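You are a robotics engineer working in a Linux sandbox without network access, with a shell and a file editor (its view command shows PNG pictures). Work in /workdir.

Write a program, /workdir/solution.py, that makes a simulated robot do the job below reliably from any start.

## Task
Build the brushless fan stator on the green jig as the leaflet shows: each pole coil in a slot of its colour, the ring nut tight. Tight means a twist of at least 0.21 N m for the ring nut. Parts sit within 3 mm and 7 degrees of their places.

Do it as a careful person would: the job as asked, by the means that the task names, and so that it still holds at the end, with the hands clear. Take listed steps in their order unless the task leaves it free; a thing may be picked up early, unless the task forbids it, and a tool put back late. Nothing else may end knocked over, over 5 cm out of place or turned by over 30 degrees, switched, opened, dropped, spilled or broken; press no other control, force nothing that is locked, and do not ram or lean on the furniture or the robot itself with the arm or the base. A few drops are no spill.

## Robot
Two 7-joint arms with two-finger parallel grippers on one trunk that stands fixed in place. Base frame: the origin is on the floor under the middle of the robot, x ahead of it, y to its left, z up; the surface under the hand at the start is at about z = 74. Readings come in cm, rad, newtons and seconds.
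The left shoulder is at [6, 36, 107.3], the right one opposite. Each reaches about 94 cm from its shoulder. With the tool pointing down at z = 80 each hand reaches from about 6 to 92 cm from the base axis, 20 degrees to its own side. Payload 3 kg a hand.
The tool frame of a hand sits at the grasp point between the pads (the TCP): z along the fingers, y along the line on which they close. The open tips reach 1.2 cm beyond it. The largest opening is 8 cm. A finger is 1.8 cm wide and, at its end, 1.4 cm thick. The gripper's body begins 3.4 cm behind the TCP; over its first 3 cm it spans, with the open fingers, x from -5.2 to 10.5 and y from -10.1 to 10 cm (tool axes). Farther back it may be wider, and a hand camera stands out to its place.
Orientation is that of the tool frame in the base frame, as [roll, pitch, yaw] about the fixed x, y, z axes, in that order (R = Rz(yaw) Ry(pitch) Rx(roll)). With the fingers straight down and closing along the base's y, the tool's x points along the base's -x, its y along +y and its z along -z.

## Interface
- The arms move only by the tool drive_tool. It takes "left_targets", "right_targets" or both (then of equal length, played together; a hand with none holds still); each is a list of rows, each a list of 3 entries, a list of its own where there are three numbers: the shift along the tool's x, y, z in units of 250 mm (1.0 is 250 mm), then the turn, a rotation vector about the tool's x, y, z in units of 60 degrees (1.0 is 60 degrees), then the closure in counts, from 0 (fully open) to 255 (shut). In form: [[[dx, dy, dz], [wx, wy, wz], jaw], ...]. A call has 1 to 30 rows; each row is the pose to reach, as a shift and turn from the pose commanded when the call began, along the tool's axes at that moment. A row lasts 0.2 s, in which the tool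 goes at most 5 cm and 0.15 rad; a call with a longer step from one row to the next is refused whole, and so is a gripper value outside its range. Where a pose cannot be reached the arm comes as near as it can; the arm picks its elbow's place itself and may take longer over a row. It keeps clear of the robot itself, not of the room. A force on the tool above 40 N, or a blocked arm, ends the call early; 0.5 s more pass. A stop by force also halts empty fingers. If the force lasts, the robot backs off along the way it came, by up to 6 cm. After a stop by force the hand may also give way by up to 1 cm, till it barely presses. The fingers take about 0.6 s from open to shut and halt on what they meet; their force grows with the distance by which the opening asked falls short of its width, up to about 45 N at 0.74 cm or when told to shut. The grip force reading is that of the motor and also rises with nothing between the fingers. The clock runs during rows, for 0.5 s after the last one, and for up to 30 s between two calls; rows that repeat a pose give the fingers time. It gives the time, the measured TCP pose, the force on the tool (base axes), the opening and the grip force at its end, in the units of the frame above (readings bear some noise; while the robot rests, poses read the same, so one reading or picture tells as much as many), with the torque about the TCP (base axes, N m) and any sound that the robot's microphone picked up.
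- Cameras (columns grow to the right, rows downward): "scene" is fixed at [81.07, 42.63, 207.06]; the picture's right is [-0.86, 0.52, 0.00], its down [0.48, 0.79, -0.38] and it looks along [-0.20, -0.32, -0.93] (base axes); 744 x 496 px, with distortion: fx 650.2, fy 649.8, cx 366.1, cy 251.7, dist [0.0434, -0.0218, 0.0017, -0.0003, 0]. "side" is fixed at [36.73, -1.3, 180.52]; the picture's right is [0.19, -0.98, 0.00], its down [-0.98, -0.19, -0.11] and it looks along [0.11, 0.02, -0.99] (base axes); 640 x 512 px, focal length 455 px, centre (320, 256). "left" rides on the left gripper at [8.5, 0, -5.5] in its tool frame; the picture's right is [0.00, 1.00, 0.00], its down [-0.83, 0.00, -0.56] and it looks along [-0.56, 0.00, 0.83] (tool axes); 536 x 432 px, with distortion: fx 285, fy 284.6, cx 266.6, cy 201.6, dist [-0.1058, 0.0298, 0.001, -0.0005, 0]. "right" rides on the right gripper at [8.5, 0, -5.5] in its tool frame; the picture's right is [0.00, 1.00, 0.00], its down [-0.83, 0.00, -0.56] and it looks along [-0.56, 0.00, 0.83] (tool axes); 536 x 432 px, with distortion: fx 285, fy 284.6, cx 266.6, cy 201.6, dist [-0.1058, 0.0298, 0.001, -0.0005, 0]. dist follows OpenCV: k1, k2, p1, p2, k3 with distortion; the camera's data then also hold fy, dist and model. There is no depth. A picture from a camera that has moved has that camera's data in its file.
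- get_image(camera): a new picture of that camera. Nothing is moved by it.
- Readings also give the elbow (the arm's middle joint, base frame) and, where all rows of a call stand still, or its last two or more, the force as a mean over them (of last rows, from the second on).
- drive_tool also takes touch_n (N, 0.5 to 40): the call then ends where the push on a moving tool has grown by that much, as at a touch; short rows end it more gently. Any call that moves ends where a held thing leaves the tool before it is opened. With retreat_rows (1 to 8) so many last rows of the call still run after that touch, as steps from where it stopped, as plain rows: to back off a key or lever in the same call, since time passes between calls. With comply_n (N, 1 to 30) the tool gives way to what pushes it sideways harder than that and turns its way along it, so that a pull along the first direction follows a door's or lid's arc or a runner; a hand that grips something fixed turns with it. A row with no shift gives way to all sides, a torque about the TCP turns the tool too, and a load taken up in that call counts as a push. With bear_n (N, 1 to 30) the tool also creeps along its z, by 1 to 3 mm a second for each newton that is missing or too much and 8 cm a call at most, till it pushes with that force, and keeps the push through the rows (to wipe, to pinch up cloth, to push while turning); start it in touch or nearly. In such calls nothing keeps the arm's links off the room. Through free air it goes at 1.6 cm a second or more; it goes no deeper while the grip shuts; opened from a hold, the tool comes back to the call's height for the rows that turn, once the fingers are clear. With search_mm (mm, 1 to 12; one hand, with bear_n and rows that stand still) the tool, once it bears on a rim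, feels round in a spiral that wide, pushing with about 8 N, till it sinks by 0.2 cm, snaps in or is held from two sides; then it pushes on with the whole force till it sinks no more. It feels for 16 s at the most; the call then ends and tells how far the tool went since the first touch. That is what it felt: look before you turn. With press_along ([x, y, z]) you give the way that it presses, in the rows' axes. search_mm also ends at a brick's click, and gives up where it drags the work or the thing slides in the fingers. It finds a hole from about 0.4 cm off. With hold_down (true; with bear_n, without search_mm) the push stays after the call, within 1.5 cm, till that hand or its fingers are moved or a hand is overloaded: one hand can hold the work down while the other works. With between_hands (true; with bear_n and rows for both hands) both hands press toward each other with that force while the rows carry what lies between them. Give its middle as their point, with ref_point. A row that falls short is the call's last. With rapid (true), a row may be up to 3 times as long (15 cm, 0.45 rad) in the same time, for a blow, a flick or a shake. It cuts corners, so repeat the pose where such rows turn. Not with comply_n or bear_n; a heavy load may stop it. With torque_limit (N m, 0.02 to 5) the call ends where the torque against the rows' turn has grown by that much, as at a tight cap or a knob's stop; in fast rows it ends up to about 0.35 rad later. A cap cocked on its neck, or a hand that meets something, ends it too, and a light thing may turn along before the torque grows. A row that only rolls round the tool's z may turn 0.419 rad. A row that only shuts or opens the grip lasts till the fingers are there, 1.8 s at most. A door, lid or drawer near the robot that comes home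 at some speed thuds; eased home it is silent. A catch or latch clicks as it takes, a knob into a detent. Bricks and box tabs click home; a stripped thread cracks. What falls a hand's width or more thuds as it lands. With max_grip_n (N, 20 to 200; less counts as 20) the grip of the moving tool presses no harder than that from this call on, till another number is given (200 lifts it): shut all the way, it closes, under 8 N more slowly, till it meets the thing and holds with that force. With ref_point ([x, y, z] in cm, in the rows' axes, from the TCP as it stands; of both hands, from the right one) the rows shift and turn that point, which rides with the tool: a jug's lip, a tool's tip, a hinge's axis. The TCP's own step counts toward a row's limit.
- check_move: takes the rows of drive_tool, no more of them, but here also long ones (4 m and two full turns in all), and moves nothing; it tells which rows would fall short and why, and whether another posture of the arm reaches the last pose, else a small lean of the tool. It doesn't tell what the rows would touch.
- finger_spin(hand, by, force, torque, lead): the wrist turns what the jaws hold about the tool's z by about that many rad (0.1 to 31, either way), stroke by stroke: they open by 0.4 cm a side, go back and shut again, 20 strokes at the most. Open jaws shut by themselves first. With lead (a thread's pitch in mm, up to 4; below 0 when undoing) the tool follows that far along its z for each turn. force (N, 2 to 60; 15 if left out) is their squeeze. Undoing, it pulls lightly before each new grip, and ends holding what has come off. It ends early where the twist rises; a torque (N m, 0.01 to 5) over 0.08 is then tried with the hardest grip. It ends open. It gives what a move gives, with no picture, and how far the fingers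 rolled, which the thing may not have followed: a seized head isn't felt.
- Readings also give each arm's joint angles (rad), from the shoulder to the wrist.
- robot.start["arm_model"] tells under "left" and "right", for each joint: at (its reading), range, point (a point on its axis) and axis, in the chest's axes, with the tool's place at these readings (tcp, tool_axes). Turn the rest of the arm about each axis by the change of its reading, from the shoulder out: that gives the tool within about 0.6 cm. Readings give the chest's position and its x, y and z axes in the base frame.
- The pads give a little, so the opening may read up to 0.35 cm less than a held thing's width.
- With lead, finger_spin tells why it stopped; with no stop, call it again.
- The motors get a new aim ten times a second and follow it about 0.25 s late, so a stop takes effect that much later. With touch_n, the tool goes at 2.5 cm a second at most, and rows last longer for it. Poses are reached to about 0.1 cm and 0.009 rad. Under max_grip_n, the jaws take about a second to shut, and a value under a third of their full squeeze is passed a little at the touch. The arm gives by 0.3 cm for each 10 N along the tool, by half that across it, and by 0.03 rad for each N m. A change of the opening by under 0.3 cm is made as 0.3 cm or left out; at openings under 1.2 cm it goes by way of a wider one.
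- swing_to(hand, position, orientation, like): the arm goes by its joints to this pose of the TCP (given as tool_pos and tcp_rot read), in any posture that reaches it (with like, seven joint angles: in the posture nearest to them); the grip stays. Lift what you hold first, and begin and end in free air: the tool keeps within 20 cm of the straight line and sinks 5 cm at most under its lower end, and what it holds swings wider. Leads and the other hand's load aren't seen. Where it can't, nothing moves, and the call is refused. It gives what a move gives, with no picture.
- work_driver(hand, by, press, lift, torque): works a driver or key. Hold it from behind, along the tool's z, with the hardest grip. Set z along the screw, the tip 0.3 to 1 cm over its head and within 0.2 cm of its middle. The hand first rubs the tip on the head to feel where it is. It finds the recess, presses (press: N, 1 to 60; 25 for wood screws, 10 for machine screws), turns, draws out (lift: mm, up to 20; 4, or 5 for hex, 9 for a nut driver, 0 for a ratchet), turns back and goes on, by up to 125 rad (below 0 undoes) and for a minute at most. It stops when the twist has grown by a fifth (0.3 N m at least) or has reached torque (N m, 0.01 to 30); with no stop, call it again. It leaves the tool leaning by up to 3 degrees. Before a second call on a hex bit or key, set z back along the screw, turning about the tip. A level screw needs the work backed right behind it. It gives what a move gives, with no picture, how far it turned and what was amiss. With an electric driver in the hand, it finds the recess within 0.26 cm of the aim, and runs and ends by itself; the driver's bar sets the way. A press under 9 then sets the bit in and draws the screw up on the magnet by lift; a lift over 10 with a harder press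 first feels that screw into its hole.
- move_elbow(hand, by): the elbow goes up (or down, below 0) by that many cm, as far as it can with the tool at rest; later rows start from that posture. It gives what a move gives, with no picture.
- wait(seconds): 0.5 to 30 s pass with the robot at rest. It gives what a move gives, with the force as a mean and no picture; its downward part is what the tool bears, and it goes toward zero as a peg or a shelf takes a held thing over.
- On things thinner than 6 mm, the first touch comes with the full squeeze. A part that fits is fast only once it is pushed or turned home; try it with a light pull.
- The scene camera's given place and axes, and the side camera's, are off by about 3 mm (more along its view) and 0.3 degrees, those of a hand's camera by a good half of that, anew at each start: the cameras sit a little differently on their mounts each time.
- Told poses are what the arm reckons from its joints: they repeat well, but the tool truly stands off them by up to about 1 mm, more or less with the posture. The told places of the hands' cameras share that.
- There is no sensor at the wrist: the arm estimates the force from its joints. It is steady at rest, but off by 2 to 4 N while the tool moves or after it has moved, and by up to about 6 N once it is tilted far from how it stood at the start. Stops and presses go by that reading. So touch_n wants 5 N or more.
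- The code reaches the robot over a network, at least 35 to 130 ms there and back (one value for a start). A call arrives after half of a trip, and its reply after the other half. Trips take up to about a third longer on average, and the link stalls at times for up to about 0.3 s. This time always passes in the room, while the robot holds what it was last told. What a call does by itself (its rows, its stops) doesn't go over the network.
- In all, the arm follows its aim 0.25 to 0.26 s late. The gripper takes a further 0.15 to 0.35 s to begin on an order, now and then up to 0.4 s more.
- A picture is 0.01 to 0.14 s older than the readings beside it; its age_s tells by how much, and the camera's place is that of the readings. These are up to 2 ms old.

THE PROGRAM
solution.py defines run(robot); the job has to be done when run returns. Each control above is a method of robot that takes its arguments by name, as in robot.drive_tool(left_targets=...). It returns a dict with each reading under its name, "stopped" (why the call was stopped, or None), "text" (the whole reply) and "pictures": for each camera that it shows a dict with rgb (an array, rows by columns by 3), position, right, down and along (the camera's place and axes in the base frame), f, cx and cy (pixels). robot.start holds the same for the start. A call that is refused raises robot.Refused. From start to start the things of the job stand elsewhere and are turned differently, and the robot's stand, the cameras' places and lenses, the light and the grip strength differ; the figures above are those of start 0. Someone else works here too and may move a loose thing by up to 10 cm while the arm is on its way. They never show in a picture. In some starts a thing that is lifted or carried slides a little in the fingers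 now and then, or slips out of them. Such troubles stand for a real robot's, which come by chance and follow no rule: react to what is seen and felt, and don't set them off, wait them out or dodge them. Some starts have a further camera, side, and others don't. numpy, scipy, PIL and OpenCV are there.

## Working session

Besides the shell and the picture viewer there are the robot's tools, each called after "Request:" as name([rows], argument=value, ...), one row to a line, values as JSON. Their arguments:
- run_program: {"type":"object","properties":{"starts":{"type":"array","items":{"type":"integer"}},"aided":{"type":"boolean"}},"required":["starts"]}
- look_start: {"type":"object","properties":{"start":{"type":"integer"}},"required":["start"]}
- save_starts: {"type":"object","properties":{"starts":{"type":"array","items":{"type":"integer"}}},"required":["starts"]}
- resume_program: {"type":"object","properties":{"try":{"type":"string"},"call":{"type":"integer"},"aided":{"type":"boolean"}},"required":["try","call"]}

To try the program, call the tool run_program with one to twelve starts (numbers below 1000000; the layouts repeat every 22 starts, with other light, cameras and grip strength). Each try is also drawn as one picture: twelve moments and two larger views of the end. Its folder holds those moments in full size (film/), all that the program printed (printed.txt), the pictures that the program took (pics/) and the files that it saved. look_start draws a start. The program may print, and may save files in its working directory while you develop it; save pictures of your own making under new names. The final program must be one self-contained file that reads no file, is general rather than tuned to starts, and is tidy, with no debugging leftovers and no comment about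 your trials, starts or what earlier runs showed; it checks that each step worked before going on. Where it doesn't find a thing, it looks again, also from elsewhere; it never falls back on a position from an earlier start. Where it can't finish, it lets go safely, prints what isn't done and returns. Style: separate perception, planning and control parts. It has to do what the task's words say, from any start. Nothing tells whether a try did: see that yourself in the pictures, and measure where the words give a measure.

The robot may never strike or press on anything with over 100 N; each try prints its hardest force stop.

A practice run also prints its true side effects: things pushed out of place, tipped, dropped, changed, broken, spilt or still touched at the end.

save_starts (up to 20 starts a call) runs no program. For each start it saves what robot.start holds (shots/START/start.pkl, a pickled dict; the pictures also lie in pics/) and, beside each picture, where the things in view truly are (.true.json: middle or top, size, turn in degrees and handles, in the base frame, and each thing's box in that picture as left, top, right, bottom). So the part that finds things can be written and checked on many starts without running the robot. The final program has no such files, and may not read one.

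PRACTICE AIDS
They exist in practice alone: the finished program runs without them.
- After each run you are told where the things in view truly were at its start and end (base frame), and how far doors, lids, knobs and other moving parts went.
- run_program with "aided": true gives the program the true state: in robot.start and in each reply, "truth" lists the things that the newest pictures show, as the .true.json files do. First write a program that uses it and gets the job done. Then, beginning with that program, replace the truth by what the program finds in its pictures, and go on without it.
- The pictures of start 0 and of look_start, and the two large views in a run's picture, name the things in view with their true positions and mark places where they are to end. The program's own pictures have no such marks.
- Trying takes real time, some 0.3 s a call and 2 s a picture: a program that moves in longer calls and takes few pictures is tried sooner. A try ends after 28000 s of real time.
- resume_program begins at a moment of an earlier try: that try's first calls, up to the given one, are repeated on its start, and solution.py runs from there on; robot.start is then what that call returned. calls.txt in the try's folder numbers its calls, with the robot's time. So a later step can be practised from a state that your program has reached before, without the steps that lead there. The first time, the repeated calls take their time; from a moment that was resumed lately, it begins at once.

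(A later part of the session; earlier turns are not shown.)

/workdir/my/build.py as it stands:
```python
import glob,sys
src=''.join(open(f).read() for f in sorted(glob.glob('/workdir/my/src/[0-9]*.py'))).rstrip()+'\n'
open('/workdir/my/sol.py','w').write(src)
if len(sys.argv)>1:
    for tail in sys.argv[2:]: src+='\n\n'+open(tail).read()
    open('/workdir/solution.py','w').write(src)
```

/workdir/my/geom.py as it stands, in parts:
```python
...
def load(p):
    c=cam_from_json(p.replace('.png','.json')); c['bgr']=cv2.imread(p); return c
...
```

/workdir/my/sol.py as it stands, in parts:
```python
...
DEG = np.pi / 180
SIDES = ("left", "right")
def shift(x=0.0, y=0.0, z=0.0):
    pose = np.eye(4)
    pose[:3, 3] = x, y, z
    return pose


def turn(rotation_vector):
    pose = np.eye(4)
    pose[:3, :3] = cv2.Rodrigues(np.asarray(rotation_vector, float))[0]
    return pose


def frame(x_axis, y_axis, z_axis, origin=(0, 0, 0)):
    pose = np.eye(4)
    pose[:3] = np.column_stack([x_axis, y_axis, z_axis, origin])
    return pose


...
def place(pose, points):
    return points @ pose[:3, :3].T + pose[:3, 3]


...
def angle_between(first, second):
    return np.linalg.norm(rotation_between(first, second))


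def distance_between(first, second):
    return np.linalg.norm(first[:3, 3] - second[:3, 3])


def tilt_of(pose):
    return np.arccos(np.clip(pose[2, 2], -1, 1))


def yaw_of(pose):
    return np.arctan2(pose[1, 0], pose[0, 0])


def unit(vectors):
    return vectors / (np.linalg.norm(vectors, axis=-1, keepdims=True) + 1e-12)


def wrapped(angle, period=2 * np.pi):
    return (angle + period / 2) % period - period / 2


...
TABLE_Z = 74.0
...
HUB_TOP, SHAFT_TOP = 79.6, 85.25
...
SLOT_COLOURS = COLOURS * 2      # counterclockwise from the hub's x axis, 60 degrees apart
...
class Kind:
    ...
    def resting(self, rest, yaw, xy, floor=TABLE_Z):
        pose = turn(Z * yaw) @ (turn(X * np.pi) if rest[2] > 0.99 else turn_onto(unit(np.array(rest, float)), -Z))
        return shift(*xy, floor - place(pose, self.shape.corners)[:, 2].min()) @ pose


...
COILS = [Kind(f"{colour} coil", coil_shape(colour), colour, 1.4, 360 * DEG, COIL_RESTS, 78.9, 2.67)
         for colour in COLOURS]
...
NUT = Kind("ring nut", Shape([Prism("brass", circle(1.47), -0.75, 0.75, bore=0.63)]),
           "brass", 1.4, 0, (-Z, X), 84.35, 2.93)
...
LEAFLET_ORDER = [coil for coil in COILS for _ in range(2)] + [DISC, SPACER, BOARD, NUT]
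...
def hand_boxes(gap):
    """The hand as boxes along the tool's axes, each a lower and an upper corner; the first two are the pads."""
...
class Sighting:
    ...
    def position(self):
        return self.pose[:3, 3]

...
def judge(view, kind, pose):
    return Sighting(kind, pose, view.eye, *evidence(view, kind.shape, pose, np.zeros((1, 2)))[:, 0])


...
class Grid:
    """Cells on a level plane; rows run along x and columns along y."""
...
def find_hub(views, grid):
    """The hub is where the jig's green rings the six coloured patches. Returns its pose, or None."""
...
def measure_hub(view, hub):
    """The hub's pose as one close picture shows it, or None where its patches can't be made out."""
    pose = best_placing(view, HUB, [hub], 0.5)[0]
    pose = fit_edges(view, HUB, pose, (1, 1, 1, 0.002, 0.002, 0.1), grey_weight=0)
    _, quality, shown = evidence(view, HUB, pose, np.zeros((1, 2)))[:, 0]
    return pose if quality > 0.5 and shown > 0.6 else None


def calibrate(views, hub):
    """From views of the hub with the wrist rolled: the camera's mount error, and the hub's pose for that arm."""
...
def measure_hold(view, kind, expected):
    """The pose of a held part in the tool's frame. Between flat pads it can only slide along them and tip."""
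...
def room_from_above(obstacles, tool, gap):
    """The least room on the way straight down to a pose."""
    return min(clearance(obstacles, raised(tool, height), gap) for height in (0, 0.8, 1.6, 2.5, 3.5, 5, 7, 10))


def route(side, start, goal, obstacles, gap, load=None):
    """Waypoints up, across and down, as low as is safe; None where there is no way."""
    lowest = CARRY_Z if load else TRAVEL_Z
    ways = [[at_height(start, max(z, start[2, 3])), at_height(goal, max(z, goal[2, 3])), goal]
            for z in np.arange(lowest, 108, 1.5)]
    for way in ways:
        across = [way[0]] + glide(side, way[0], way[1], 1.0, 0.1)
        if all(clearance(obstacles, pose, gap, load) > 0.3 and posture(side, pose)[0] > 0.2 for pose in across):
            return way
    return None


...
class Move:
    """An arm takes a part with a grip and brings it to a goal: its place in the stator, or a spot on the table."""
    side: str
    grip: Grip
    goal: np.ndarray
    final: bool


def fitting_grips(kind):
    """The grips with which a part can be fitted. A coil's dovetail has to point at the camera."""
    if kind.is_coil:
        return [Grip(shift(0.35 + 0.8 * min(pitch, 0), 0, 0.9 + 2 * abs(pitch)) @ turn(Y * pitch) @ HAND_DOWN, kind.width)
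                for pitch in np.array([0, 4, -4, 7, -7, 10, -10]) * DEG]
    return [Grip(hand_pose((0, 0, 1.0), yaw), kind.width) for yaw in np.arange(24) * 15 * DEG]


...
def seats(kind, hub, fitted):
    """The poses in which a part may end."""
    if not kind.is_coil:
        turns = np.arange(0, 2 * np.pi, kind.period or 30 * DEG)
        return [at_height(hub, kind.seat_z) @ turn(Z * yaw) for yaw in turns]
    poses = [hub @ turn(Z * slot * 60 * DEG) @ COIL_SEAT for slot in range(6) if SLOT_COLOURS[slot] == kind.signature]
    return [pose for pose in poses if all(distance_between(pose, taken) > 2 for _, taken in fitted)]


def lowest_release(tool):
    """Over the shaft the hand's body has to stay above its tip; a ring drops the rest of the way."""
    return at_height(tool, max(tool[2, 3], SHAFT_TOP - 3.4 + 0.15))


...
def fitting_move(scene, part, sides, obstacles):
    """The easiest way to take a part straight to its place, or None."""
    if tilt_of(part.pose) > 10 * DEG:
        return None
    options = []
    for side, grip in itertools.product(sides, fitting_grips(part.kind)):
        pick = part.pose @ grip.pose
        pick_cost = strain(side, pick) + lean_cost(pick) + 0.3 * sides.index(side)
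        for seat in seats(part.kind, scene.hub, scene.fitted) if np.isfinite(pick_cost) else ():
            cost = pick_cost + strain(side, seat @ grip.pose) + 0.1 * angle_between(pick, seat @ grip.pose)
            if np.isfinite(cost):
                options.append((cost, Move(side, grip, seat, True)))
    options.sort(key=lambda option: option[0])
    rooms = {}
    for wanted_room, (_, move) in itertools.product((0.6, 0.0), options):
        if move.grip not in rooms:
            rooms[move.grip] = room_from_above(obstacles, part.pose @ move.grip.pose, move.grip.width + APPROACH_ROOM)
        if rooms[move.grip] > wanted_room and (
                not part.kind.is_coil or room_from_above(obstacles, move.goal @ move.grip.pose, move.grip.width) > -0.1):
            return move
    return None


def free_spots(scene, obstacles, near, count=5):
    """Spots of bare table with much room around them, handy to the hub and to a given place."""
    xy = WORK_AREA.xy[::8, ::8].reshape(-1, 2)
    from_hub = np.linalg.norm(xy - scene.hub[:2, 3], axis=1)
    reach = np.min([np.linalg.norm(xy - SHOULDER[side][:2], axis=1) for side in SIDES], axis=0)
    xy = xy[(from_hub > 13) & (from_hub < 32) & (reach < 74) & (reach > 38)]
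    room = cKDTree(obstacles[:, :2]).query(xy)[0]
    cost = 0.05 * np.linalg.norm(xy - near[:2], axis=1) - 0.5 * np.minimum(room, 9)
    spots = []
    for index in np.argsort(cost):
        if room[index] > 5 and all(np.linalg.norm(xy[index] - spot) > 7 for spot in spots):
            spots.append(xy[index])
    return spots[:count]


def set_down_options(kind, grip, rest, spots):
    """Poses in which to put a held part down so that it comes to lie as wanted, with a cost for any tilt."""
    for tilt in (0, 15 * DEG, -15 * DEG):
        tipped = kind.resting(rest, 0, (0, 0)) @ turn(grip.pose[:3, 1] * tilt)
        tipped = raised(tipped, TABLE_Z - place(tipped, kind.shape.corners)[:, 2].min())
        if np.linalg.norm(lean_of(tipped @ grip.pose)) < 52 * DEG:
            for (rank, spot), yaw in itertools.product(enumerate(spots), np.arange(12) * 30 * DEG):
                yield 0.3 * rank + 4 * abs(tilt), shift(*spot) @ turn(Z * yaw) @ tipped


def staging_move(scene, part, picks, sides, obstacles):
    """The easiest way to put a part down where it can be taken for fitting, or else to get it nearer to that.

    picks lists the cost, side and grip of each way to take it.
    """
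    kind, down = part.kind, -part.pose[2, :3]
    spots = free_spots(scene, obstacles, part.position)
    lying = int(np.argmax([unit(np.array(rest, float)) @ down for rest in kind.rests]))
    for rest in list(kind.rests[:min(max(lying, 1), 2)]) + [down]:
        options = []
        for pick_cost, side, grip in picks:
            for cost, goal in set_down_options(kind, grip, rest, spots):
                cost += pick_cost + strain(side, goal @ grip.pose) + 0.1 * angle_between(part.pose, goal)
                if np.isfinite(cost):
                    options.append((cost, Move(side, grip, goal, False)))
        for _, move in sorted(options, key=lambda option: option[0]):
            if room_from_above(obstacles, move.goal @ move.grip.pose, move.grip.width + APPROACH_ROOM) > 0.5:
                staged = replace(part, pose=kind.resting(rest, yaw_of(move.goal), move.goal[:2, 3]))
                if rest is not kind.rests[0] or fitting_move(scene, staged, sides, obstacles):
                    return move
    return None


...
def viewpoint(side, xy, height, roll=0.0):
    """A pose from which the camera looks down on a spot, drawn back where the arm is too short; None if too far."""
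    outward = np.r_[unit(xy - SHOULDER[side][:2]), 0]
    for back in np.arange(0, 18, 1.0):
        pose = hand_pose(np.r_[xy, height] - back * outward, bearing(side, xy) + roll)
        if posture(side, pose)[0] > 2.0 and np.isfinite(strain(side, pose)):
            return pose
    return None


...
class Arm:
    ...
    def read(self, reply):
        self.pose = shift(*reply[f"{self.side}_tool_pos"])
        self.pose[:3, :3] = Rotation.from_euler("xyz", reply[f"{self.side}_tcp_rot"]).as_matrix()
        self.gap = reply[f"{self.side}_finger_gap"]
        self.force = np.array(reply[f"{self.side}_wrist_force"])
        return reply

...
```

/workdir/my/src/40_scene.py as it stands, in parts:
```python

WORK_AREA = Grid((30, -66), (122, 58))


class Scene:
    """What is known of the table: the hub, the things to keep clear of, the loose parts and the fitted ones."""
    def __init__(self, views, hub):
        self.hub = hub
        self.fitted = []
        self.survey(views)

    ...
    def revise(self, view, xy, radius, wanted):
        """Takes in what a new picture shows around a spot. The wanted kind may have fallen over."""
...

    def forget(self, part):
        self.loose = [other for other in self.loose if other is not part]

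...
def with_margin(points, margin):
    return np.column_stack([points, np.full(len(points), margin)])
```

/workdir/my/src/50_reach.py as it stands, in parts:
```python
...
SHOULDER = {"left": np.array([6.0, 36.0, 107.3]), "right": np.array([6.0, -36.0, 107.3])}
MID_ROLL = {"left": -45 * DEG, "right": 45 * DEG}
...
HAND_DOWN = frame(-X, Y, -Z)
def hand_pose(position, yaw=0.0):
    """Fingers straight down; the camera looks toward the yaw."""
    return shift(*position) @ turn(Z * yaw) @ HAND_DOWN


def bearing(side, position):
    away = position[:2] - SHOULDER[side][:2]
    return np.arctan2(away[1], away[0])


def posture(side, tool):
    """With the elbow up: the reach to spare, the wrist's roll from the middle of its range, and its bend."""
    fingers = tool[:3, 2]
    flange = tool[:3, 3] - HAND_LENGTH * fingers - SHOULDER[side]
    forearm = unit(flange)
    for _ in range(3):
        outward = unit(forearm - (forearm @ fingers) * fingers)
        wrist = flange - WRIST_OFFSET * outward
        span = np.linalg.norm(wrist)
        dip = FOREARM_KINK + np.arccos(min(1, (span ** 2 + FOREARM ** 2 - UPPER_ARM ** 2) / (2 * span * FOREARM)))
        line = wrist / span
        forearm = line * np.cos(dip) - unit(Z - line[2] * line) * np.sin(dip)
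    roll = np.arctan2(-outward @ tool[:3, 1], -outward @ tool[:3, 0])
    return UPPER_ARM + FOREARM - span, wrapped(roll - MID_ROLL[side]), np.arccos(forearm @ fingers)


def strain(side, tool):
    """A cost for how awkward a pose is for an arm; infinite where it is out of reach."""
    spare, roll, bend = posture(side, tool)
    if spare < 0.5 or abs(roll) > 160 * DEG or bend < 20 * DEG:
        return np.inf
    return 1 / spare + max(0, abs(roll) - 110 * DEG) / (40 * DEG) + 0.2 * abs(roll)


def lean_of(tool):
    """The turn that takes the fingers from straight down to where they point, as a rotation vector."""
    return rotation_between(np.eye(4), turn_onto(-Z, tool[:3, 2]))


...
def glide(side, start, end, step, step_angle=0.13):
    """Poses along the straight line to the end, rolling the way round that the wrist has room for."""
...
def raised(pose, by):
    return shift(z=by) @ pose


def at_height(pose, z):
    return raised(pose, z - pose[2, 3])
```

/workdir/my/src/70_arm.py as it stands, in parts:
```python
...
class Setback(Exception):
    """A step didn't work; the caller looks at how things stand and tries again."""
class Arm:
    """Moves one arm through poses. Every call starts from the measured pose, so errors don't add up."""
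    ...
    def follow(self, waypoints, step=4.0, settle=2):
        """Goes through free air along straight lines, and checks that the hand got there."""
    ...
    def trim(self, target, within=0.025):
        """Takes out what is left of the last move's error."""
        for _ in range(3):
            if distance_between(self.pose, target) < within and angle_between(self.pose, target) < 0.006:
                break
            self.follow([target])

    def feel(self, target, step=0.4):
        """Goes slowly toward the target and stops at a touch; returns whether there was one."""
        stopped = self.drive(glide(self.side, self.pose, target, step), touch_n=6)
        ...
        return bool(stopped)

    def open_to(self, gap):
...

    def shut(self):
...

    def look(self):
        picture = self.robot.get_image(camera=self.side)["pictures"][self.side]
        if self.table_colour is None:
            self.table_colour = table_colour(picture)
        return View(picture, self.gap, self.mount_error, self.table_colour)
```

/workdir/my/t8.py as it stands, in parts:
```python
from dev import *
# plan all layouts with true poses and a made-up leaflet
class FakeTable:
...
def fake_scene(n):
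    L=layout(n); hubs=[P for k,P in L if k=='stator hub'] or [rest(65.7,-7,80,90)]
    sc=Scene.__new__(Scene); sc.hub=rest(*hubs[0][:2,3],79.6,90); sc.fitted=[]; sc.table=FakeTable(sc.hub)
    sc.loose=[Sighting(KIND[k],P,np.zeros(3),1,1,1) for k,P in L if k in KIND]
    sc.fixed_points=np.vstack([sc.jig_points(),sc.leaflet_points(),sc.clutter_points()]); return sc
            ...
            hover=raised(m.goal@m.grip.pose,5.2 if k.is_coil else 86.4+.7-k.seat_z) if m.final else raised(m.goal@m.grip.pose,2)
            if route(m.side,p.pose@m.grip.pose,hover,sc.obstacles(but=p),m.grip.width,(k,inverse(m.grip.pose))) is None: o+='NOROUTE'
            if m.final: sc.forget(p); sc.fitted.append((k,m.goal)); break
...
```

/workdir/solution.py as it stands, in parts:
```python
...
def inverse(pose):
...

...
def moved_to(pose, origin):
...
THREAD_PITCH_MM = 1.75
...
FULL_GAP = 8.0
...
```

View /workdir/my/a.png

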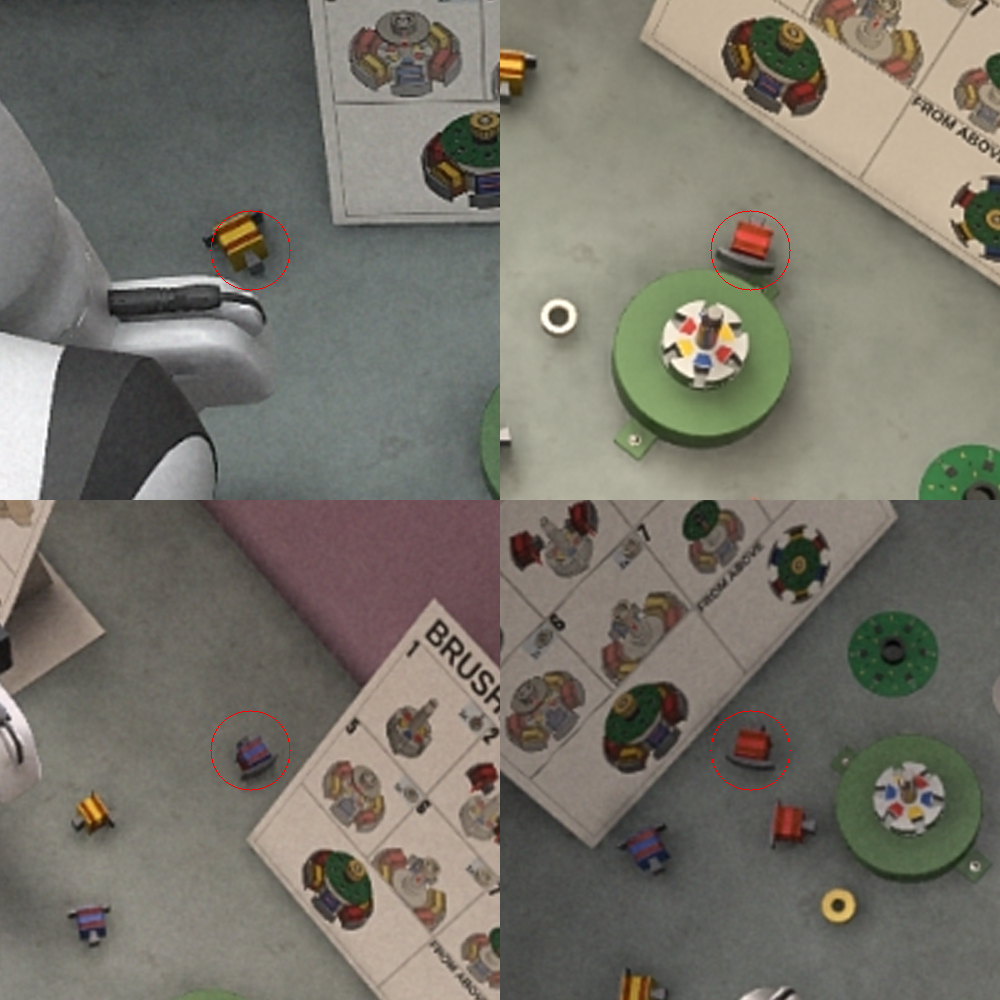

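```bash
cd /workdir/my && python3 - <<'E'
import re
p='src/50_reach.py'; s=open(p).read()
s=s.replace('''    forearm = unit(flange)
    for _ in range(3):
        outward = unit(forearm - (forearm @ fingers) * fingers)
''','''    forearm = unit(flange)
    for _ in range(3):
        ahead = forearm + 0.1 * unit(flange)
        outward = unit(ahead - (ahead @ fingers) * fingers)
''')
s=s.replace("wrapped(roll - MID_ROLL[side]), np.arccos(forearm @ fingers)","wrapped(roll - MID_ROLL[side]), np.arctan2(forearm @ outward, forearm @ fingers)")
s=s.replace('''    if spare < 0.5 or abs(roll) > 160 * DEG or bend < 20 * DEG:
        return np.inf
    return 1 / spare + max(0, abs(roll) - 110 * DEG) / (40 * DEG) + 0.2 * abs(roll)
''','''    lean = np.arccos(np.clip(-tool[2, 2], -1, 1))
    if spare < 0.5 or abs(roll) > 160 * DEG or bend < min(lean, 20 * DEG):
        return np.inf
    return 1 / spare + max(0, abs(roll) - 110 * DEG) / (40 * DEG) + 0.2 * abs(roll) + 2 * lean
''')
open(p,'w').write(s)
E
cat > src/60_plan.py <<'E'
TRAVEL_Z, CARRY_Z = 89.0, 81.0
APPROACH_ROOM, RELEASE_ROOM = 1.4, 0.45         # how much wider than the part the fingers stand
COIL_SEAT = shift(4.03, 0, COILS[0].seat_z - HUB_TOP)       # in the frame of a slot
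DOVETAIL_FOOT = np.array([-1.6, 0, -0.7])


def box_clearance(obstacles, pose, boxes):
    local = (obstacles[:, :3] - pose[:3, 3]) @ pose[:3, :3]
    near = np.all((local > boxes[:, 0].min(axis=0) - 3) & (local < boxes[:, 1].max(axis=0) + 3), axis=1)
    outside = np.maximum(boxes[:, None, 0] - local[near], local[near] - boxes[:, None, 1]).max(axis=2)
    return (outside - obstacles[near, 3]).min(initial=2.0)


def clearance(obstacles, tool, gap, load=None):
    """The room that is left around the hand and around its load."""
    boxes = hand_boxes(gap)
    lowest = tool[2, 3] + np.minimum(boxes[:, 0] * tool[2, :3], boxes[:, 1] * tool[2, :3]).sum(axis=1).min()
    room = box_clearance(obstacles, tool, boxes) if lowest > TABLE_Z + 0.25 else -1.0
    if load:
        bounds = np.array([[load.kind.shape.corners.min(axis=0), load.kind.shape.corners.max(axis=0)]])
        room = min(room, box_clearance(obstacles, tool @ load.pose, bounds))
    return room


def room_from_above(obstacles, tool, gap):
    """The least room on the way straight down to a pose."""
    obstacles = obstacles[np.abs(obstacles[:, :2] - tool[:2, 3]).max(axis=1) < 30]
    room = np.inf
    for height in (0, 0.8, 1.6, 2.5, 3.5, 5, 7, 10):
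        room = min(room, clearance(obstacles, raised(tool, height), gap))
        if room < -0.2:
            break
    return room


def route(side, start, goal, obstacles, gap, load=None):
    """Waypoints up, across and down, as low as is safe; None where there is no way."""
    for z in np.arange(CARRY_Z if load else TRAVEL_Z, 108, 1.5):
        way = [at_height(start, max(z, start[2, 3])), at_height(goal, max(z, goal[2, 3])), goal]
        across = [way[0]] + glide(side, way[0], way[1], 1.0, 0.1)
        if all(clearance(obstacles, pose, gap, load) > 0.3 and posture(side, pose)[0] > 0.2 for pose in across):
            return way
    return None


@dataclass(eq=False)
class Load:
    kind: Kind
    pose: np.ndarray        # in the tool's frame
    gap: float


@dataclass(eq=False)
class Grip:
    pose: np.ndarray        # of the tool, in the part's frame
    width: float
    square: bool = True     # false where the part will turn as the fingers shut


@dataclass(eq=False)
class Move:
    """An arm takes a part with a grip and brings it to a goal: its place in the stator, or a spot on the table."""
    side: str
    grip: Grip
    goal: np.ndarray
    final: bool


def effort(scene, side, tool):
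    """The strain of a pose, and more for each time that something went wrong there."""
    mishaps = sum(side == their_side and distance_between(tool, pose) < 3 and angle_between(tool, pose) < 0.3
                  for their_side, pose in scene.mishaps)
    return strain(side, tool) + (1.5 * mishaps if mishaps < 3 else np.inf)


def fitting_grips(kind):
    """The grips with which a part can be fitted. A coil's dovetail has to point at the camera."""
    if not kind.is_coil:
        return [Grip(hand_pose((0, 0, 1.0), yaw), kind.width) for yaw in np.arange(24) * 15 * DEG]
    return [Grip(shift(0.35 + 0.8 * min(pitch, 0), 0, 0.9 + 2 * abs(pitch)) @ turn(Y * pitch) @ HAND_DOWN, kind.width)
            for pitch in np.array([0, 4, -4, 7, -7, 10, -10]) * DEG]


def pinches(part, square):
    """Lines on which the fingers can shut on a part as it lies: direction, middle and width, in its own frame."""
    kind, up = part.kind, part.pose[2, :3]
    if not square:
        level = [place(turn(Z * yaw), X) @ part.pose[:3, :3] for yaw in np.arange(12) * 15 * DEG] if kind.is_coil else []
        spans = [(axis, (kind.shape.corners @ axis).min(), (kind.shape.corners @ axis).max()) for axis in level]
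        return [(axis, 0.3 * X + ((low + high) / 2 - 0.3 * axis[0]) * axis, high - low) for axis, low, high in spans]
    if kind.is_coil:
        return [(Y, 0.3 * X, kind.width), (Y, 0 * X, kind.width), (X, 0 * X, 4.0), (Z, 0.3 * X, 3.0)]
    if abs(up[2]) > 0.95:
        return [(place(turn(Z * yaw), X), 0.1 * Z, kind.width) for yaw in np.arange(12) * 15 * DEG]
    return [(unit(np.cross(up, Z)), 0.1 * Z, kind.width)]


def moving_grips(part, square):
    """The grips with which a part can be taken as it lies, leaning by up to 50 degrees."""
    up, points = part.pose[2, :3], part.kind.shape.points
    for (axis, middle, width), sign in itertools.product(pinches(part, square), (1, -1)):
        beside = with_margin(place(part.pose, points[np.abs((points - middle) @ axis) > width / 2 + 0.25]), 0.1)
        for pitch in np.arange(-50, 51, 5) * DEG if abs(axis @ up) < 0.45 else ():
            fingers = place(turn(axis * pitch), -unit(up - (up @ axis) * axis))
            for short in (0.55, 0.9, 1.25):
                pose = frame(np.cross(sign * axis, fingers), sign * axis, fingers, middle - short * fingers)
                if all(clearance(beside, raised(part.pose @ pose, height), width + room) > 0
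                       for height, room in ((0, 0), (0, APPROACH_ROOM), (0.8, APPROACH_ROOM))):
                    yield Grip(pose, width, square)


def seats(kind, hub, fitted):
    """The poses in which a part may end."""
    if not kind.is_coil:
        turns = np.arange(0, 2 * np.pi, kind.period or 30 * DEG)
        return [at_height(hub, kind.seat_z) @ turn(Z * yaw) for yaw in turns]
    poses = [hub @ turn(Z * slot * 60 * DEG) @ COIL_SEAT for slot in range(6) if SLOT_COLOURS[slot] == kind.signature]
    return [pose for pose in poses if all(distance_between(pose, taken) > 2 for _, taken in fitted)]


def lowest_release(tool):
    """Over the shaft the hand's body has to stay above its tip; a ring drops the rest of the way."""
    return at_height(tool, max(tool[2, 3], SHAFT_TOP - 3.4 + 0.15))


def fitting_move(scene, part, sides, obstacles):
    """The easiest way to take a part straight to its place, or None."""
    if tilt_of(part.pose) > 10 * DEG:
        return None
    options = []
    for side, grip in itertools.product(sides, fitting_grips(part.kind)):
        pick = part.pose @ grip.pose
        pick_cost = effort(scene, side, pick) + 0.3 * sides.index(side)
        for seat in seats(part.kind, scene.hub, scene.fitted) if np.isfinite(pick_cost) else ():
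            cost = pick_cost + effort(scene, side, seat @ grip.pose) + 0.1 * angle_between(pick, seat @ grip.pose)
            if np.isfinite(cost):
                options.append((cost, Move(side, grip, seat, True)))
    options.sort(key=lambda option: option[0])
    rooms = {}
    for wanted_room, (_, move) in itertools.product((0.6, 0.0), options):
        if move.grip not in rooms:
            rooms[move.grip] = room_from_above(obstacles, part.pose @ move.grip.pose, move.grip.width + APPROACH_ROOM)
        if rooms[move.grip] > wanted_room and (
                not part.kind.is_coil or room_from_above(obstacles, move.goal @ move.grip.pose, move.grip.width) > -0.1):
            return move
    return None


def free_spots(scene, obstacles, near, count=5):
    """Spots of bare table with much room around them, handy to the hub and to a given place."""
    xy = WORK_AREA.xy[::8, ::8].reshape(-1, 2)
    from_hub = np.linalg.norm(xy - scene.hub[:2, 3], axis=1)
    reach = np.min([np.linalg.norm(xy - SHOULDER[side][:2], axis=1) for side in SIDES], axis=0)
    xy = xy[(from_hub > 13) & (from_hub < 32) & (reach < 74) & (reach > 42)]
    room = cKDTree(obstacles[:, :2]).query(xy)[0]
    cost = 0.05 * np.linalg.norm(xy - near[:2], axis=1) - 0.5 * np.minimum(room, 9)
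    spots = []
    for index in np.argsort(cost):
        if room[index] > 5 and all(np.linalg.norm(xy[index] - spot) > 7 for spot in spots):
            spots.append(xy[index])
    return spots[:count]


def set_down_options(kind, grip, rest, spots):
    """Poses in which to put a held part down so that it comes to lie as wanted, with a cost for any tilt."""
    for tilt in (0, 15 * DEG, -15 * DEG) if grip.square else (0,):
        tipped = kind.resting(rest, 0, (0, 0)) @ turn(grip.pose[:3, 1] * tilt)
        tipped = raised(tipped, TABLE_Z - place(tipped, kind.shape.corners)[:, 2].min())
        if np.linalg.norm(lean_of(tipped @ grip.pose)) < 52 * DEG:
            for (rank, spot), yaw in itertools.product(enumerate(spots), np.arange(12) * 30 * DEG):
                yield 0.3 * rank + 6 * abs(tilt), shift(*spot) @ turn(Z * yaw) @ tipped


def staging_move(scene, part, picks, sides, obstacles):
    """The easiest way to put a part down where it can be taken for fitting, or else to get it nearer to that.

    picks lists the cost, side and grip of each way to take it.
    """
    kind, down = part.kind, -part.pose[2, :3]
    spots = free_spots(scene, obstacles, part.position)
    lying = int(np.argmax([unit(np.array(rest, float)) @ down for rest in kind.rests]))
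    for rest in list(kind.rests[:min(max(lying, 1), 2)]) + [down]:
        options = []
        for pick_cost, side, grip in picks:
            for cost, goal in set_down_options(kind, grip, rest, spots) if grip.square or rest @ down > 0.95 else ():
                cost += pick_cost + effort(scene, side, goal @ grip.pose) + 0.1 * angle_between(part.pose, goal)
                if np.isfinite(cost):
                    options.append((cost, Move(side, grip, goal, False)))
        for _, move in sorted(options, key=lambda option: option[0]):
            if room_from_above(obstacles, move.goal @ move.grip.pose, move.grip.width + APPROACH_ROOM) > 0.5:
                staged = replace(part, pose=kind.resting(rest, yaw_of(move.goal), move.goal[:2, 3]))
                if rest is not kind.rests[0] or fitting_move(scene, staged, sides, obstacles):
                    return move
    return None


def ways_to_take(scene, part, square, obstacles):
    """The cost, side and grip of each way to take a part as it lies, the easiest first."""
    picks = []
    for grip in moving_grips(part, square):
        pick = part.pose @ grip.pose
        cost, side = min((effort(scene, side, pick), side) for side in SIDES)
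        room = room_from_above(obstacles, pick, grip.width + APPROACH_ROOM) if np.isfinite(cost) else 0
        if room > 0:
            depth = (grip.pose[:3, 2] @ -grip.pose[:3, 3])
            picks.append((cost + 1.5 * max(0, 1 - room) + 0.3 * (grip.width != part.kind.width) + 0.3 * depth, side, grip))
    return sorted(picks, key=lambda pick: pick[0])


def plan_move(scene, part, sides):
    """What to do next with a part, or None; sides lists the arms, the one to prefer first."""
    obstacles = scene.obstacles(but=part)
    move = fitting_move(scene, part, sides, obstacles)
    for square in (True, False):
        if move is None:
            picks = ways_to_take(scene, part, square, obstacles)
            move = staging_move(scene, part, picks[:6 if tilt_of(part.pose) < 10 * DEG else None], sides, obstacles)
    return move


def viewpoint(side, xy, height, roll=0.0):
    """A pose from which the camera looks down on a spot, drawn back where the arm is too short; None if too far."""
    outward = np.r_[unit(xy - SHOULDER[side][:2]), 0]
    for back in np.arange(0, 18, 1.0):
        pose = hand_pose(np.r_[xy, height] - back * outward, bearing(side, xy) + roll)
        if posture(side, pose)[0] > 2.0 and np.isfinite(strain(side, pose)):
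            return pose
    return None


def nearest_side(xy):
    return min(SIDES, key=lambda side: np.linalg.norm(xy - SHOULDER[side][:2]))
E
sed -i 's/        self.fitted = \[\]/        self.fitted = []        # kind and pose\n        self.mishaps = []       # side and tool pose/' src/40_scene.py
sed -i 's/sc.fitted=\[\];/sc.fitted=[]; sc.mishaps=[];/; s/(k,inverse(m.grip.pose)))/Load(k,inverse(m.grip.pose),0))/; s/else .x.)/else "x" if m.grip.square else "q")/' t8.py
sed -i 's/^# plan all/\n# plan all/' t8.py; python3 build.py; (echo; cat src/60_plan.py) > /tmp/x && printf '\n' | cat - /tmp/x > src/60_plan.py; python3 build.py; python3 t8.py
```

```text
0 Lx>L R L L20>L L>L7 R R R R R 2.5
1 L10 L7 R R L10x>L R R R R R10>R 4.0
2 R R Lx>L R R L R R R R 1.2
3 L R R10 L R R R R R R 0.7
4 L R L L30x>L R4 L R R R R 1.1
5 L10 NONE[85.5  0.7]-159 L L10>R10 R R10 R L R R 2.3
6 R4 L10x>L4 R4 L5x>L7 R R R R R R 1.7
7 R L>R4 L25>R R10 R R10x>R R R R R 2.5
8 L L>L10 L R L20x>L L L L R R 2.5
9 R7 R5>R L10 R L10x>L L L R R R 1.8
10 L4 R20>R R L>R4 L L10 R R R R 2.4
11 R L L5x>L L L30q>L R>R4 R R R R 5.3
12 Rx>R R R R L R R R R R 1.5
13 R R>R7 R R R4 R R R R R 1.6
14 R L L R R Lx>L L L L L 2.1
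15 L R L R L R R R R R 0.9
16 Rx>R R R R Rx>R L R R R R 2.8
17 R R R R10 R NONE[89.4  6.3]-97 R R R R 1.4
18 R20x>R R L Lx>R10 R L25>L R R R R 2.5
19 Lx>L R4 R R L L L L R R 1.7
20 L L4 Rx>R L L L L R R R 1.8
21 L7 R R L>R7 R R4 R R R R 1.5
```

```bash
cd /workdir/my && cat > src/80_job.py <<'E'


# ======================================================================================================================
# The job
# ======================================================================================================================

OUTWARD = {"left": 1, "right": -1}
NUT_TORQUE = 0.32
COIL_HOVER, COIL_ENTRY = 5.2, 1.75      # heights over the seat: for measuring, and just clear of the hub
SLOT_OFFSETS = [(0, 0), (0.07, 0), (0.04, 0.07), (0.04, -0.07), (-0.06, 0), (0.15, 0)]


class GiveUp(Exception):
    """The job can't be finished."""


class Builder:
    def __init__(self, robot):
        self.arms = {side: Arm(robot, side) for side in SIDES}
        self.arm = self.arms["right"]
        self.hubs = {}          # the hub's pose as each arm reckons it
        self.scene = None
        self.load = None

    # Moving about

    def travel(self, goal):
        arm = self.arm
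        obstacles = self.scene.obstacles() if self.scene else with_margin(np.zeros((0, 3)), 0)
        way = route(arm.side, arm.pose, goal, obstacles, arm.gap, self.load)
        if way is None:
            raise Setback("no free way for the hand")
        arm.follow(way, step=2.5 if self.load else 4.0)
        self.check_load()

    def park(self):
        parked = hand_pose((45, 50 * OUTWARD[self.arm.side], 108))
        if distance_between(self.arm.pose, parked) > 1:
            self.travel(parked)

    def use(self, side):
        """One arm works at a time, while the other keeps out of its way."""
        if side != self.arm.side:
            self.park()
            self.arm = self.arms[side]

    def check_load(self):
        if self.load and self.arm.gap < self.load.gap - 0.8:
            raise Setback(f"the {self.load.kind.name} slipped out")

    # Looking

    def overview(self, spots):
        """Pictures of the whole table, each arm taking those of its own side."""
        views = []
        for side in sorted(SIDES, key=lambda side: side != self.arm.side):
            self.use(side)
            for x, y in spots:
                self.travel(hand_pose((x, y * OUTWARD[side], 106)))
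                views.append(self.arm.look())
        return views

    def get_bearings(self):
        views = []
        for spots in ([(42, 22), (68, 22)], [(55, 38), (55, 8), (74, 12)]):
            views += self.overview(spots)
            hub = find_hub(views, WORK_AREA)
            if hub is not None:
                break
        else:
            raise GiveUp("the jig wasn't found")
        self.scene = Scene(views, hub)
        for side in sorted(SIDES, key=lambda side: side != self.arm.side):
            self.use(side)
            self.calibrate_arm()
        self.scene.hub = self.hubs[self.arm.side]

    def calibrate_arm(self):
        arm, hub = self.arm, self.scene.hub
        for height, rolls in ((88.5, (-100, 0, 100)), (90.0, (50, -50, -140))):
            views = []
            for roll in rolls:
                pose = viewpoint(arm.side, hub[:2, 3], height, MID_ROLL[arm.side] + roll * DEG)
                self.travel(pose)
                views.append(arm.look())
            result = calibrate(views, hub)
            if result:
                arm.mount_error, self.hubs[arm.side] = result
                return
        raise GiveUp("the hub couldn't be measured")

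    def look_around(self, kind, xy, height, roll=0.0):
        """Looks at a spot from above with the nearer arm."""
        side = self.arm.side if viewpoint(self.arm.side, xy, height) is not None else nearest_side(xy)
        pose = viewpoint(side, xy, height, roll)
        if pose is not None:
            self.use(side)
            self.travel(pose)
            self.scene.revise(self.arm.look(), xy, 0.9 * (height - TABLE_Z), kind)

    def search(self, kind, near):
        """Looks from more and more places, till all the parts of a kind that aren't fitted are known."""
        hub = self.scene.hub[:2, 3]
        looks = [(near, 94, 0), (near, 100, 90 * DEG)]
        looks += [(hub + 9 * np.array([np.cos(angle), np.sin(angle)]), 97, 0) for angle in np.arange(4) * np.pi / 2]
        for look in looks:
            if self.scene.accounts_for(kind):
                return
            self.look_around(kind, *look)
        if not self.scene.accounts_for(kind):
            for view in self.overview([(42, 22), (68, 22)]):
                self.scene.revise(view, place(view.tool, Z)[:2], 40, kind)

    # Handling

    def choose(self, kind):
        """The next move with a part of this kind."""
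        if not self.scene.candidates(kind):
            self.search(kind, self.scene.hub[:2, 3])
        sides = sorted(SIDES, key=lambda side: side != self.arm.side)
        plans = [(part, plan_move(self.scene, part, sides)) for part in self.scene.candidates(kind)]
        plans = [(part, move) for part, move in plans if move]
        if not plans:
            raise GiveUp(f"no {kind.name} was found that the hand can take")
        return min(plans, key=lambda plan: (not plan[1].final, sides.index(plan[1].side)))

    def approach(self, part, move):
        """Brings the hand over a part and looks again. Returns the part as now seen, or None if it has moved."""
        self.use(move.side)
        self.travel(part.pose @ move.grip.pose @ shift(z=-10))
        self.arm.open_to(move.grip.width + APPROACH_ROOM)
        for seen in self.scene.revise(self.arm.look(), part.position[:2], 13, part.kind):
            seen.pose = nearest_alike(seen.kind, seen.pose, part.pose)
            if distance_between(seen.pose, part.pose) < 1.0 and angle_between(seen.pose, part.pose) < 10 * DEG:
                room = room_from_above(self.scene.obstacles(but=seen), seen.pose @ move.grip.pose, self.arm.gap)
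                return seen if room > -0.15 else None
        self.search(part.kind, part.position[:2])
        return None

    def grasp(self, part, grip):
        arm, pick = self.arm, part.pose @ grip.pose
        arm.follow([raised(pick, 4.0)])
        if arm.feel(pick, step=0.5) and arm.pose[2, 3] > pick[2, 3] + 0.3:
            raise Setback(f"the fingers met something over the {part.kind.name}")
        arm.shut()
        if arm.gap < 1.0 or (grip.square and abs(arm.gap - grip.width) > 0.45):
            raise Setback(f"the fingers didn't get hold of the {part.kind.name}")
        self.scene.forget(part)
        self.load = Load(part.kind, inverse(arm.pose) @ part.pose, arm.gap)

    def let_go(self, room, rise):
        self.arm.open_to(min(self.arm.gap + room, FULL_GAP))
        self.load = None
        self.arm.follow([raised(self.arm.pose, rise)], step=2.0)

    def set_down(self, goal):
        kind, tool = self.load.kind, goal @ inverse(self.load.pose)
        self.travel(raised(tool, 1.5))
        self.arm.feel(raised(tool, -0.2), step=0.3)
        self.check_load()
        self.let_go(APPROACH_ROOM, 4.0)
        self.search(kind, goal[:2, 3])

    def measure_load(self):
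        view = self.arm.look()
        self.load.pose = measure_hold(view, self.load.kind, self.load.pose)
        return view

    def fit_coil(self, seat):
        arm, in_hub = self.arm, inverse(self.scene.hub) @ seat
        hub = self.hubs[arm.side]
        for offset in SLOT_OFFSETS:
            self.travel(raised(hub @ in_hub @ inverse(self.load.pose), COIL_HOVER))
            seen = measure_hub(self.measure_load(), hub)
            if seen is not None and distance_between(seen, hub) < 0.3:
                hub = moved_to(hub, (*seen[:2, 3], HUB_TOP))
            target = seating_pose(hub @ in_hub @ shift(*offset), self.load)
            if room_from_above(self.scene.obstacles(), target, arm.gap) < -0.3:
                raise Setback("the coil has slid too far in the fingers")
            arm.follow([raised(target, COIL_ENTRY)], step=1.5)
            arm.trim(raised(target, COIL_ENTRY))
            arm.feel(raised(target, -0.4), step=0.2)
            self.check_load()
            if arm.pose[2, 3] < target[2, 3] + 0.2:
                self.let_go(RELEASE_ROOM, COIL_HOVER)
                return
        raise Setback("the coil doesn't enter its slot")

    def fit_ring(self, seat):
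        arm, kind = self.arm, self.load.kind
        seat = moved_to(seat, (*self.hubs[arm.side][:2, 3], kind.seat_z))
        entry = SHAFT_TOP + 1.2 - kind.seat_z
        self.travel(raised(seat @ inverse(self.load.pose), entry + 0.5))
        self.measure_load()
        target = seating_pose(seat, self.load)
        arm.follow([raised(target, entry)], step=1.5)
        arm.trim(raised(target, entry))
        end = lowest_release(raised(target, -0.3))
        arm.feel(end, step=0.2 if kind is NUT else 0.4)
        self.check_load()
        if kind is NUT:
            self.tighten(target)
        elif arm.pose[2, 3] > end[2, 3] + 0.6:
            raise Setback(f"the {kind.name} doesn't go down the shaft")
        self.let_go(APPROACH_ROOM, 91 - arm.pose[2, 3])

    def tighten(self, target):
        for _ in range(5):
            reply = self.arm.spin(25, NUT_TORQUE)
            print(reply["text"][:300], self.arm.pose[:3, 3] - target[:3, 3])
            if "twist" in reply["text"]:
                break

    def confirm(self, kind, seat):
        self.arm.look()
        self.scene.fitted.append((kind, seat))

    def recover(self, kind):
        """Gets the hand empty and free, and finds the part again."""
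        arm, spot = self.arm, self.arm.pose[:2, 3]
        if self.load and arm.gap > self.load.gap - 0.8:
            arm.follow([raised(arm.pose, 1.0)], step=0.5)
            goal = spare_place(self.scene, arm.side, arm.pose, self.load)
            if goal is None:
                raise GiveUp("there is no place to put the part down")
            self.set_down(goal)
        else:
            self.let_go(APPROACH_ROOM, 1.0)
            self.look_around(kind, spot, 92)
            self.search(kind, spot)

    def install(self, kind):
        troubled = False
        for _ in range(14):
            try:
                if troubled:
                    self.recover(kind)
                    troubled = False
                part, move = self.choose(kind)
                part = self.approach(part, move)
                if part is None:
                    continue
                self.grasp(part, move.grip)
                if not move.final:
                    self.set_down(move.goal)
                    continue
                (self.fit_coil if kind.is_coil else self.fit_ring)(move.goal)
                self.confirm(kind, move.goal)
                return
            except Setback as setback:
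                print(f"Setback with the {kind.name}: {setback}")
                self.scene.mishaps.append((self.arm.side, self.arm.pose))
                troubled = True
        raise GiveUp(f"the {kind.name} couldn't be fitted")

    def build(self):
        self.get_bearings()
        for kind in LEAFLET_ORDER:
            self.install(kind)
        self.park()


def run(robot):
    builder = Builder(robot)
    try:
        builder.build()
        print("The stator is built and its ring nut is tight.")
    except (GiveUp, Setback, robot.Refused) as reason:
        done = len(builder.scene.fitted) if builder.scene else 0
        print(f"Stopped: {reason}. Not fitted: {', '.join(kind.name for kind in LEAFLET_ORDER[done:])}.")
E
python3 - <<'E'
p='/workdir/my/src/40_scene.py'; s=open(p).read()
s=s.replace('''    def forget(self, part):''','''    def missing(self, kind):
        return LEAFLET_ORDER.count(kind) - sum(fitted is kind for fitted, _ in self.fitted)

    def candidates(self, kind):
        """The best sightings of a kind, no more of them than are still to be fitted."""
        parts = sorted((part for part in self.loose if part.kind is kind), key=lambda part: -part.quality)
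        return parts[:self.missing(kind)]

    def accounts_for(self, kind):
        return sum(part.quality > SURE_QUALITY for part in self.candidates(kind)) == self.missing(kind)

    def forget(self, part):''')
s=s.replace('WORK_AREA = Grid((30, -66), (122, 58))','WORK_AREA = Grid((30, -66), (122, 58))\nSURE_QUALITY = 0.56')
open(p,'w').write(s)
p='/workdir/my/src/60_plan.py'; s=open(p).read()
s=s.replace('''def viewpoint(side''','''def spare_place(scene, side, tool, load):
    """A pose on the table for a part that can't be fitted as it is held, or None."""
    obstacles, held = scene.obstacles(), tool @ load.pose
    rest = max(load.kind.rests, key=lambda rest: -held[2, :3] @ unit(np.array(rest, float)))
    grip = Grip(inverse(load.pose), load.gap)
    options = [(cost + effort(scene, side, goal @ grip.pose), goal)
               for cost, goal in set_down_options(load.kind, grip, rest, free_spots(scene, obstacles, tool[:3, 3]))]
    for cost, goal in sorted(options, key=lambda option: option[0]):
        if np.isfinite(cost) and room_from_above(obstacles, goal @ grip.pose, load.gap + APPROACH_ROOM) > 0.3:
            return goal
    return None


def seating_pose(seat, load):
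    """The tool's pose that puts its load on a seat. A tip too small to be measured well isn't made up for."""
    tool = seat @ inverse(load.pose)
    if np.linalg.norm(lean_of(tool)) < 2.5 * DEG:
        tool = turn(-lean_of(tool)) @ tool
    leading = DOVETAIL_FOOT if load.kind.is_coil else -0.7 * Z
    return shift(*(place(seat, leading) - place(tool @ load.pose, leading))) @ tool


def nearest_alike(kind, pose, reference):
    """Of the poses in which a part looks the same, the nearest to a given one."""
    twist = yaw_of(inverse(reference) @ pose)
    return pose @ turn(Z * ((wrapped(twist, kind.period) if kind.period else 0) - twist))


def viewpoint(side''')
open(p,'w').write(s)
p='/workdir/my/src/70_arm.py'; s=open(p).read()
s=s.replace('''    def look(self):''','''    def spin(self, by, torque):
        reply = self.read(self.robot.finger_spin(hand=self.side, by=by, torque=torque, lead=THREAD_PITCH_MM))
        self.jaw = int(round(255 * (1 - self.gap / FULL_GAP)))
        return reply

    def look(self):''').rstrip()+'\n'
open(p,'w').write(s)
E
cat > log.py <<'E'
_run = run
def run(robot):
    import json, time, sys, traceback
    out = open("log.txt", "w"); pics = open("pics.jsonl", "w"); state = dict(t=0, n=0, truth=[], call=0)
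    def say(*a):
        out.write(f"{state['t']:.0f} c{state['call']} " + " ".join(str(x) for x in a) + "\n"); out.flush()
    def P(p):
        if p is None: return "None"
        e = Rotation.from_matrix(p[:3, :3]).as_euler("xyz", degrees=True)
        return "(%.2f %.2f %.2f|%.0f %.0f %.0f)" % (*p[:3, 3], *e)
    def H(p):
        return "(%.2f %.2f %.2f|tip %.1f)" % (*p[:3, 3], np.degrees(np.arctan2(p[0, 2], -p[2, 2])))
    def true_near(pos, name=None):
        c = [t for t in state["truth"] if "centre" in t and (name is None or t["name"].replace(" pole", "") == name)]
        if not c: return ""
        t = min(c, key=lambda t: np.linalg.norm(np.array(t["centre"]) - pos))
        return f"TRUE {t['centre']} y{t.get('yaw')} t{t.get('tilt')}"
    class Spy:
        def __getattr__(self, name):
            f = getattr(robot, name)
            if name in ("start", "Refused"): return f
            def call(**k):
                r = f(**k); state["call"] += 1; state["t"] = r.get("t", state["t"])
                if name == "get_image":
                    state["n"] += 1; state["truth"] = r.get("truth", [])
                    a = B[0].arms[k["camera"]]
                    pics.write(json.dumps(dict(n=state["n"], call=state["call"], side=a.side, gap=a.gap, mount=a.mount_error.tolist(), by=[sys._getframe(i).f_code.co_name for i in (2, 3, 4)],
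                        load=B[0].load and [B[0].load.kind.name, B[0].load.pose.tolist()], truth=[t for t in state["truth"] if "centre" in t])) + "\n"); pics.flush()
                elif r.get("stopped") and "force on the tool changed" not in r["stopped"]: say("STOP", r["stopped"][:90])
                return r
            return call
    B = []
    def wrap(owner, name, after):
        get = (lambda: owner[name]) if isinstance(owner, dict) else (lambda: getattr(owner, name))
        f = get()
        def g(*a, **k):
            t = time.process_time(); r = f(*a, **k); after(r, time.process_time() - t, *a, **k); return r
        owner.__setitem__(name, g) if isinstance(owner, dict) else setattr(owner, name, g)
    G = globals()
    wrap(Builder, "__init__", lambda r, t, s, *a: B.append(s))
    wrap(Builder, "get_bearings", lambda r, t, s: say("bearings", {k: P(v) for k, v in s.hubs.items()}, [a.mount_error.round(2).tolist() for a in s.arms.values()], "|".join(f"{p.kind.name} {p.quality:.2f} {p.position[:2].round(0)}" for p in s.scene.loose), f"cpu {t:.0f}"))
    wrap(Builder, "choose", lambda r, t, s, k: say("CHOOSE", k.name, P(r[0].pose), r[1].side, "final" if r[1].final else "stage", "pick", P(r[0].pose @ r[1].grip.pose), "w%.1f" % r[1].grip.width, "goal", P(r[1].goal), f"cpu {t:.0f}"))
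    wrap(Scene, "revise", lambda r, t, s, v, xy, rad, k: say(f" revise pic{state['n']}", [f"{P(p.pose)} q{p.quality:.2f} {true_near(p.position, k.name)}" for p in r], f"cpu {t:.0f}"))
    wrap(Builder, "grasp", lambda r, t, s, *a: say(" grasp gap", s.arm.gap, H(s.load.pose)))
    wrap(G, "measure_hold", lambda r, t, v, k, e: say(f" hold pic{state['n']}", H(r), "q%.2f" % judge(v, k, v.tool @ r).quality, P(v.tool @ r), true_near((v.tool @ r)[:3, 3], k.name), f"cpu {t:.0f}"))
    wrap(G, "measure_hub", lambda r, t, v, h: B[0].load and say(" hub", None if r is None else (r[:3, 3] - h[:3, 3]).round(2)))
    wrap(Arm, "feel", lambda r, t, s, target, **k: say(" feel", r, (s.pose[:3, 3] - target[:3, 3]).round(2), "z%.2f" % s.pose[2, 3], "F", s.force))
    wrap(Arm, "spin", lambda r, t, s, *a, **k: say(" spin", P(s.pose), r["text"].replace("\n", "; ")[:420]))
    wrap(Builder, "confirm", lambda r, t, s, k, seat, *a: say(f" DONE pic{state['n']}", k.name, r, true_near(seat[:3, 3], k.name)))
    import builtins
    G["print"] = lambda *a: (say("PRINT", *a), builtins.print(*a))
    try: _run(Spy())
    except Exception: say(traceback.format_exc()); raise
    say("END")
E
sed -i '/print(reply\["text"\]\[:300\]/d' src/80_job.py; python3 build.py run log.py && python3 -c "import ast;ast.parse(open('/workdir/solution.py').read())"
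```

```text
(no output)
```

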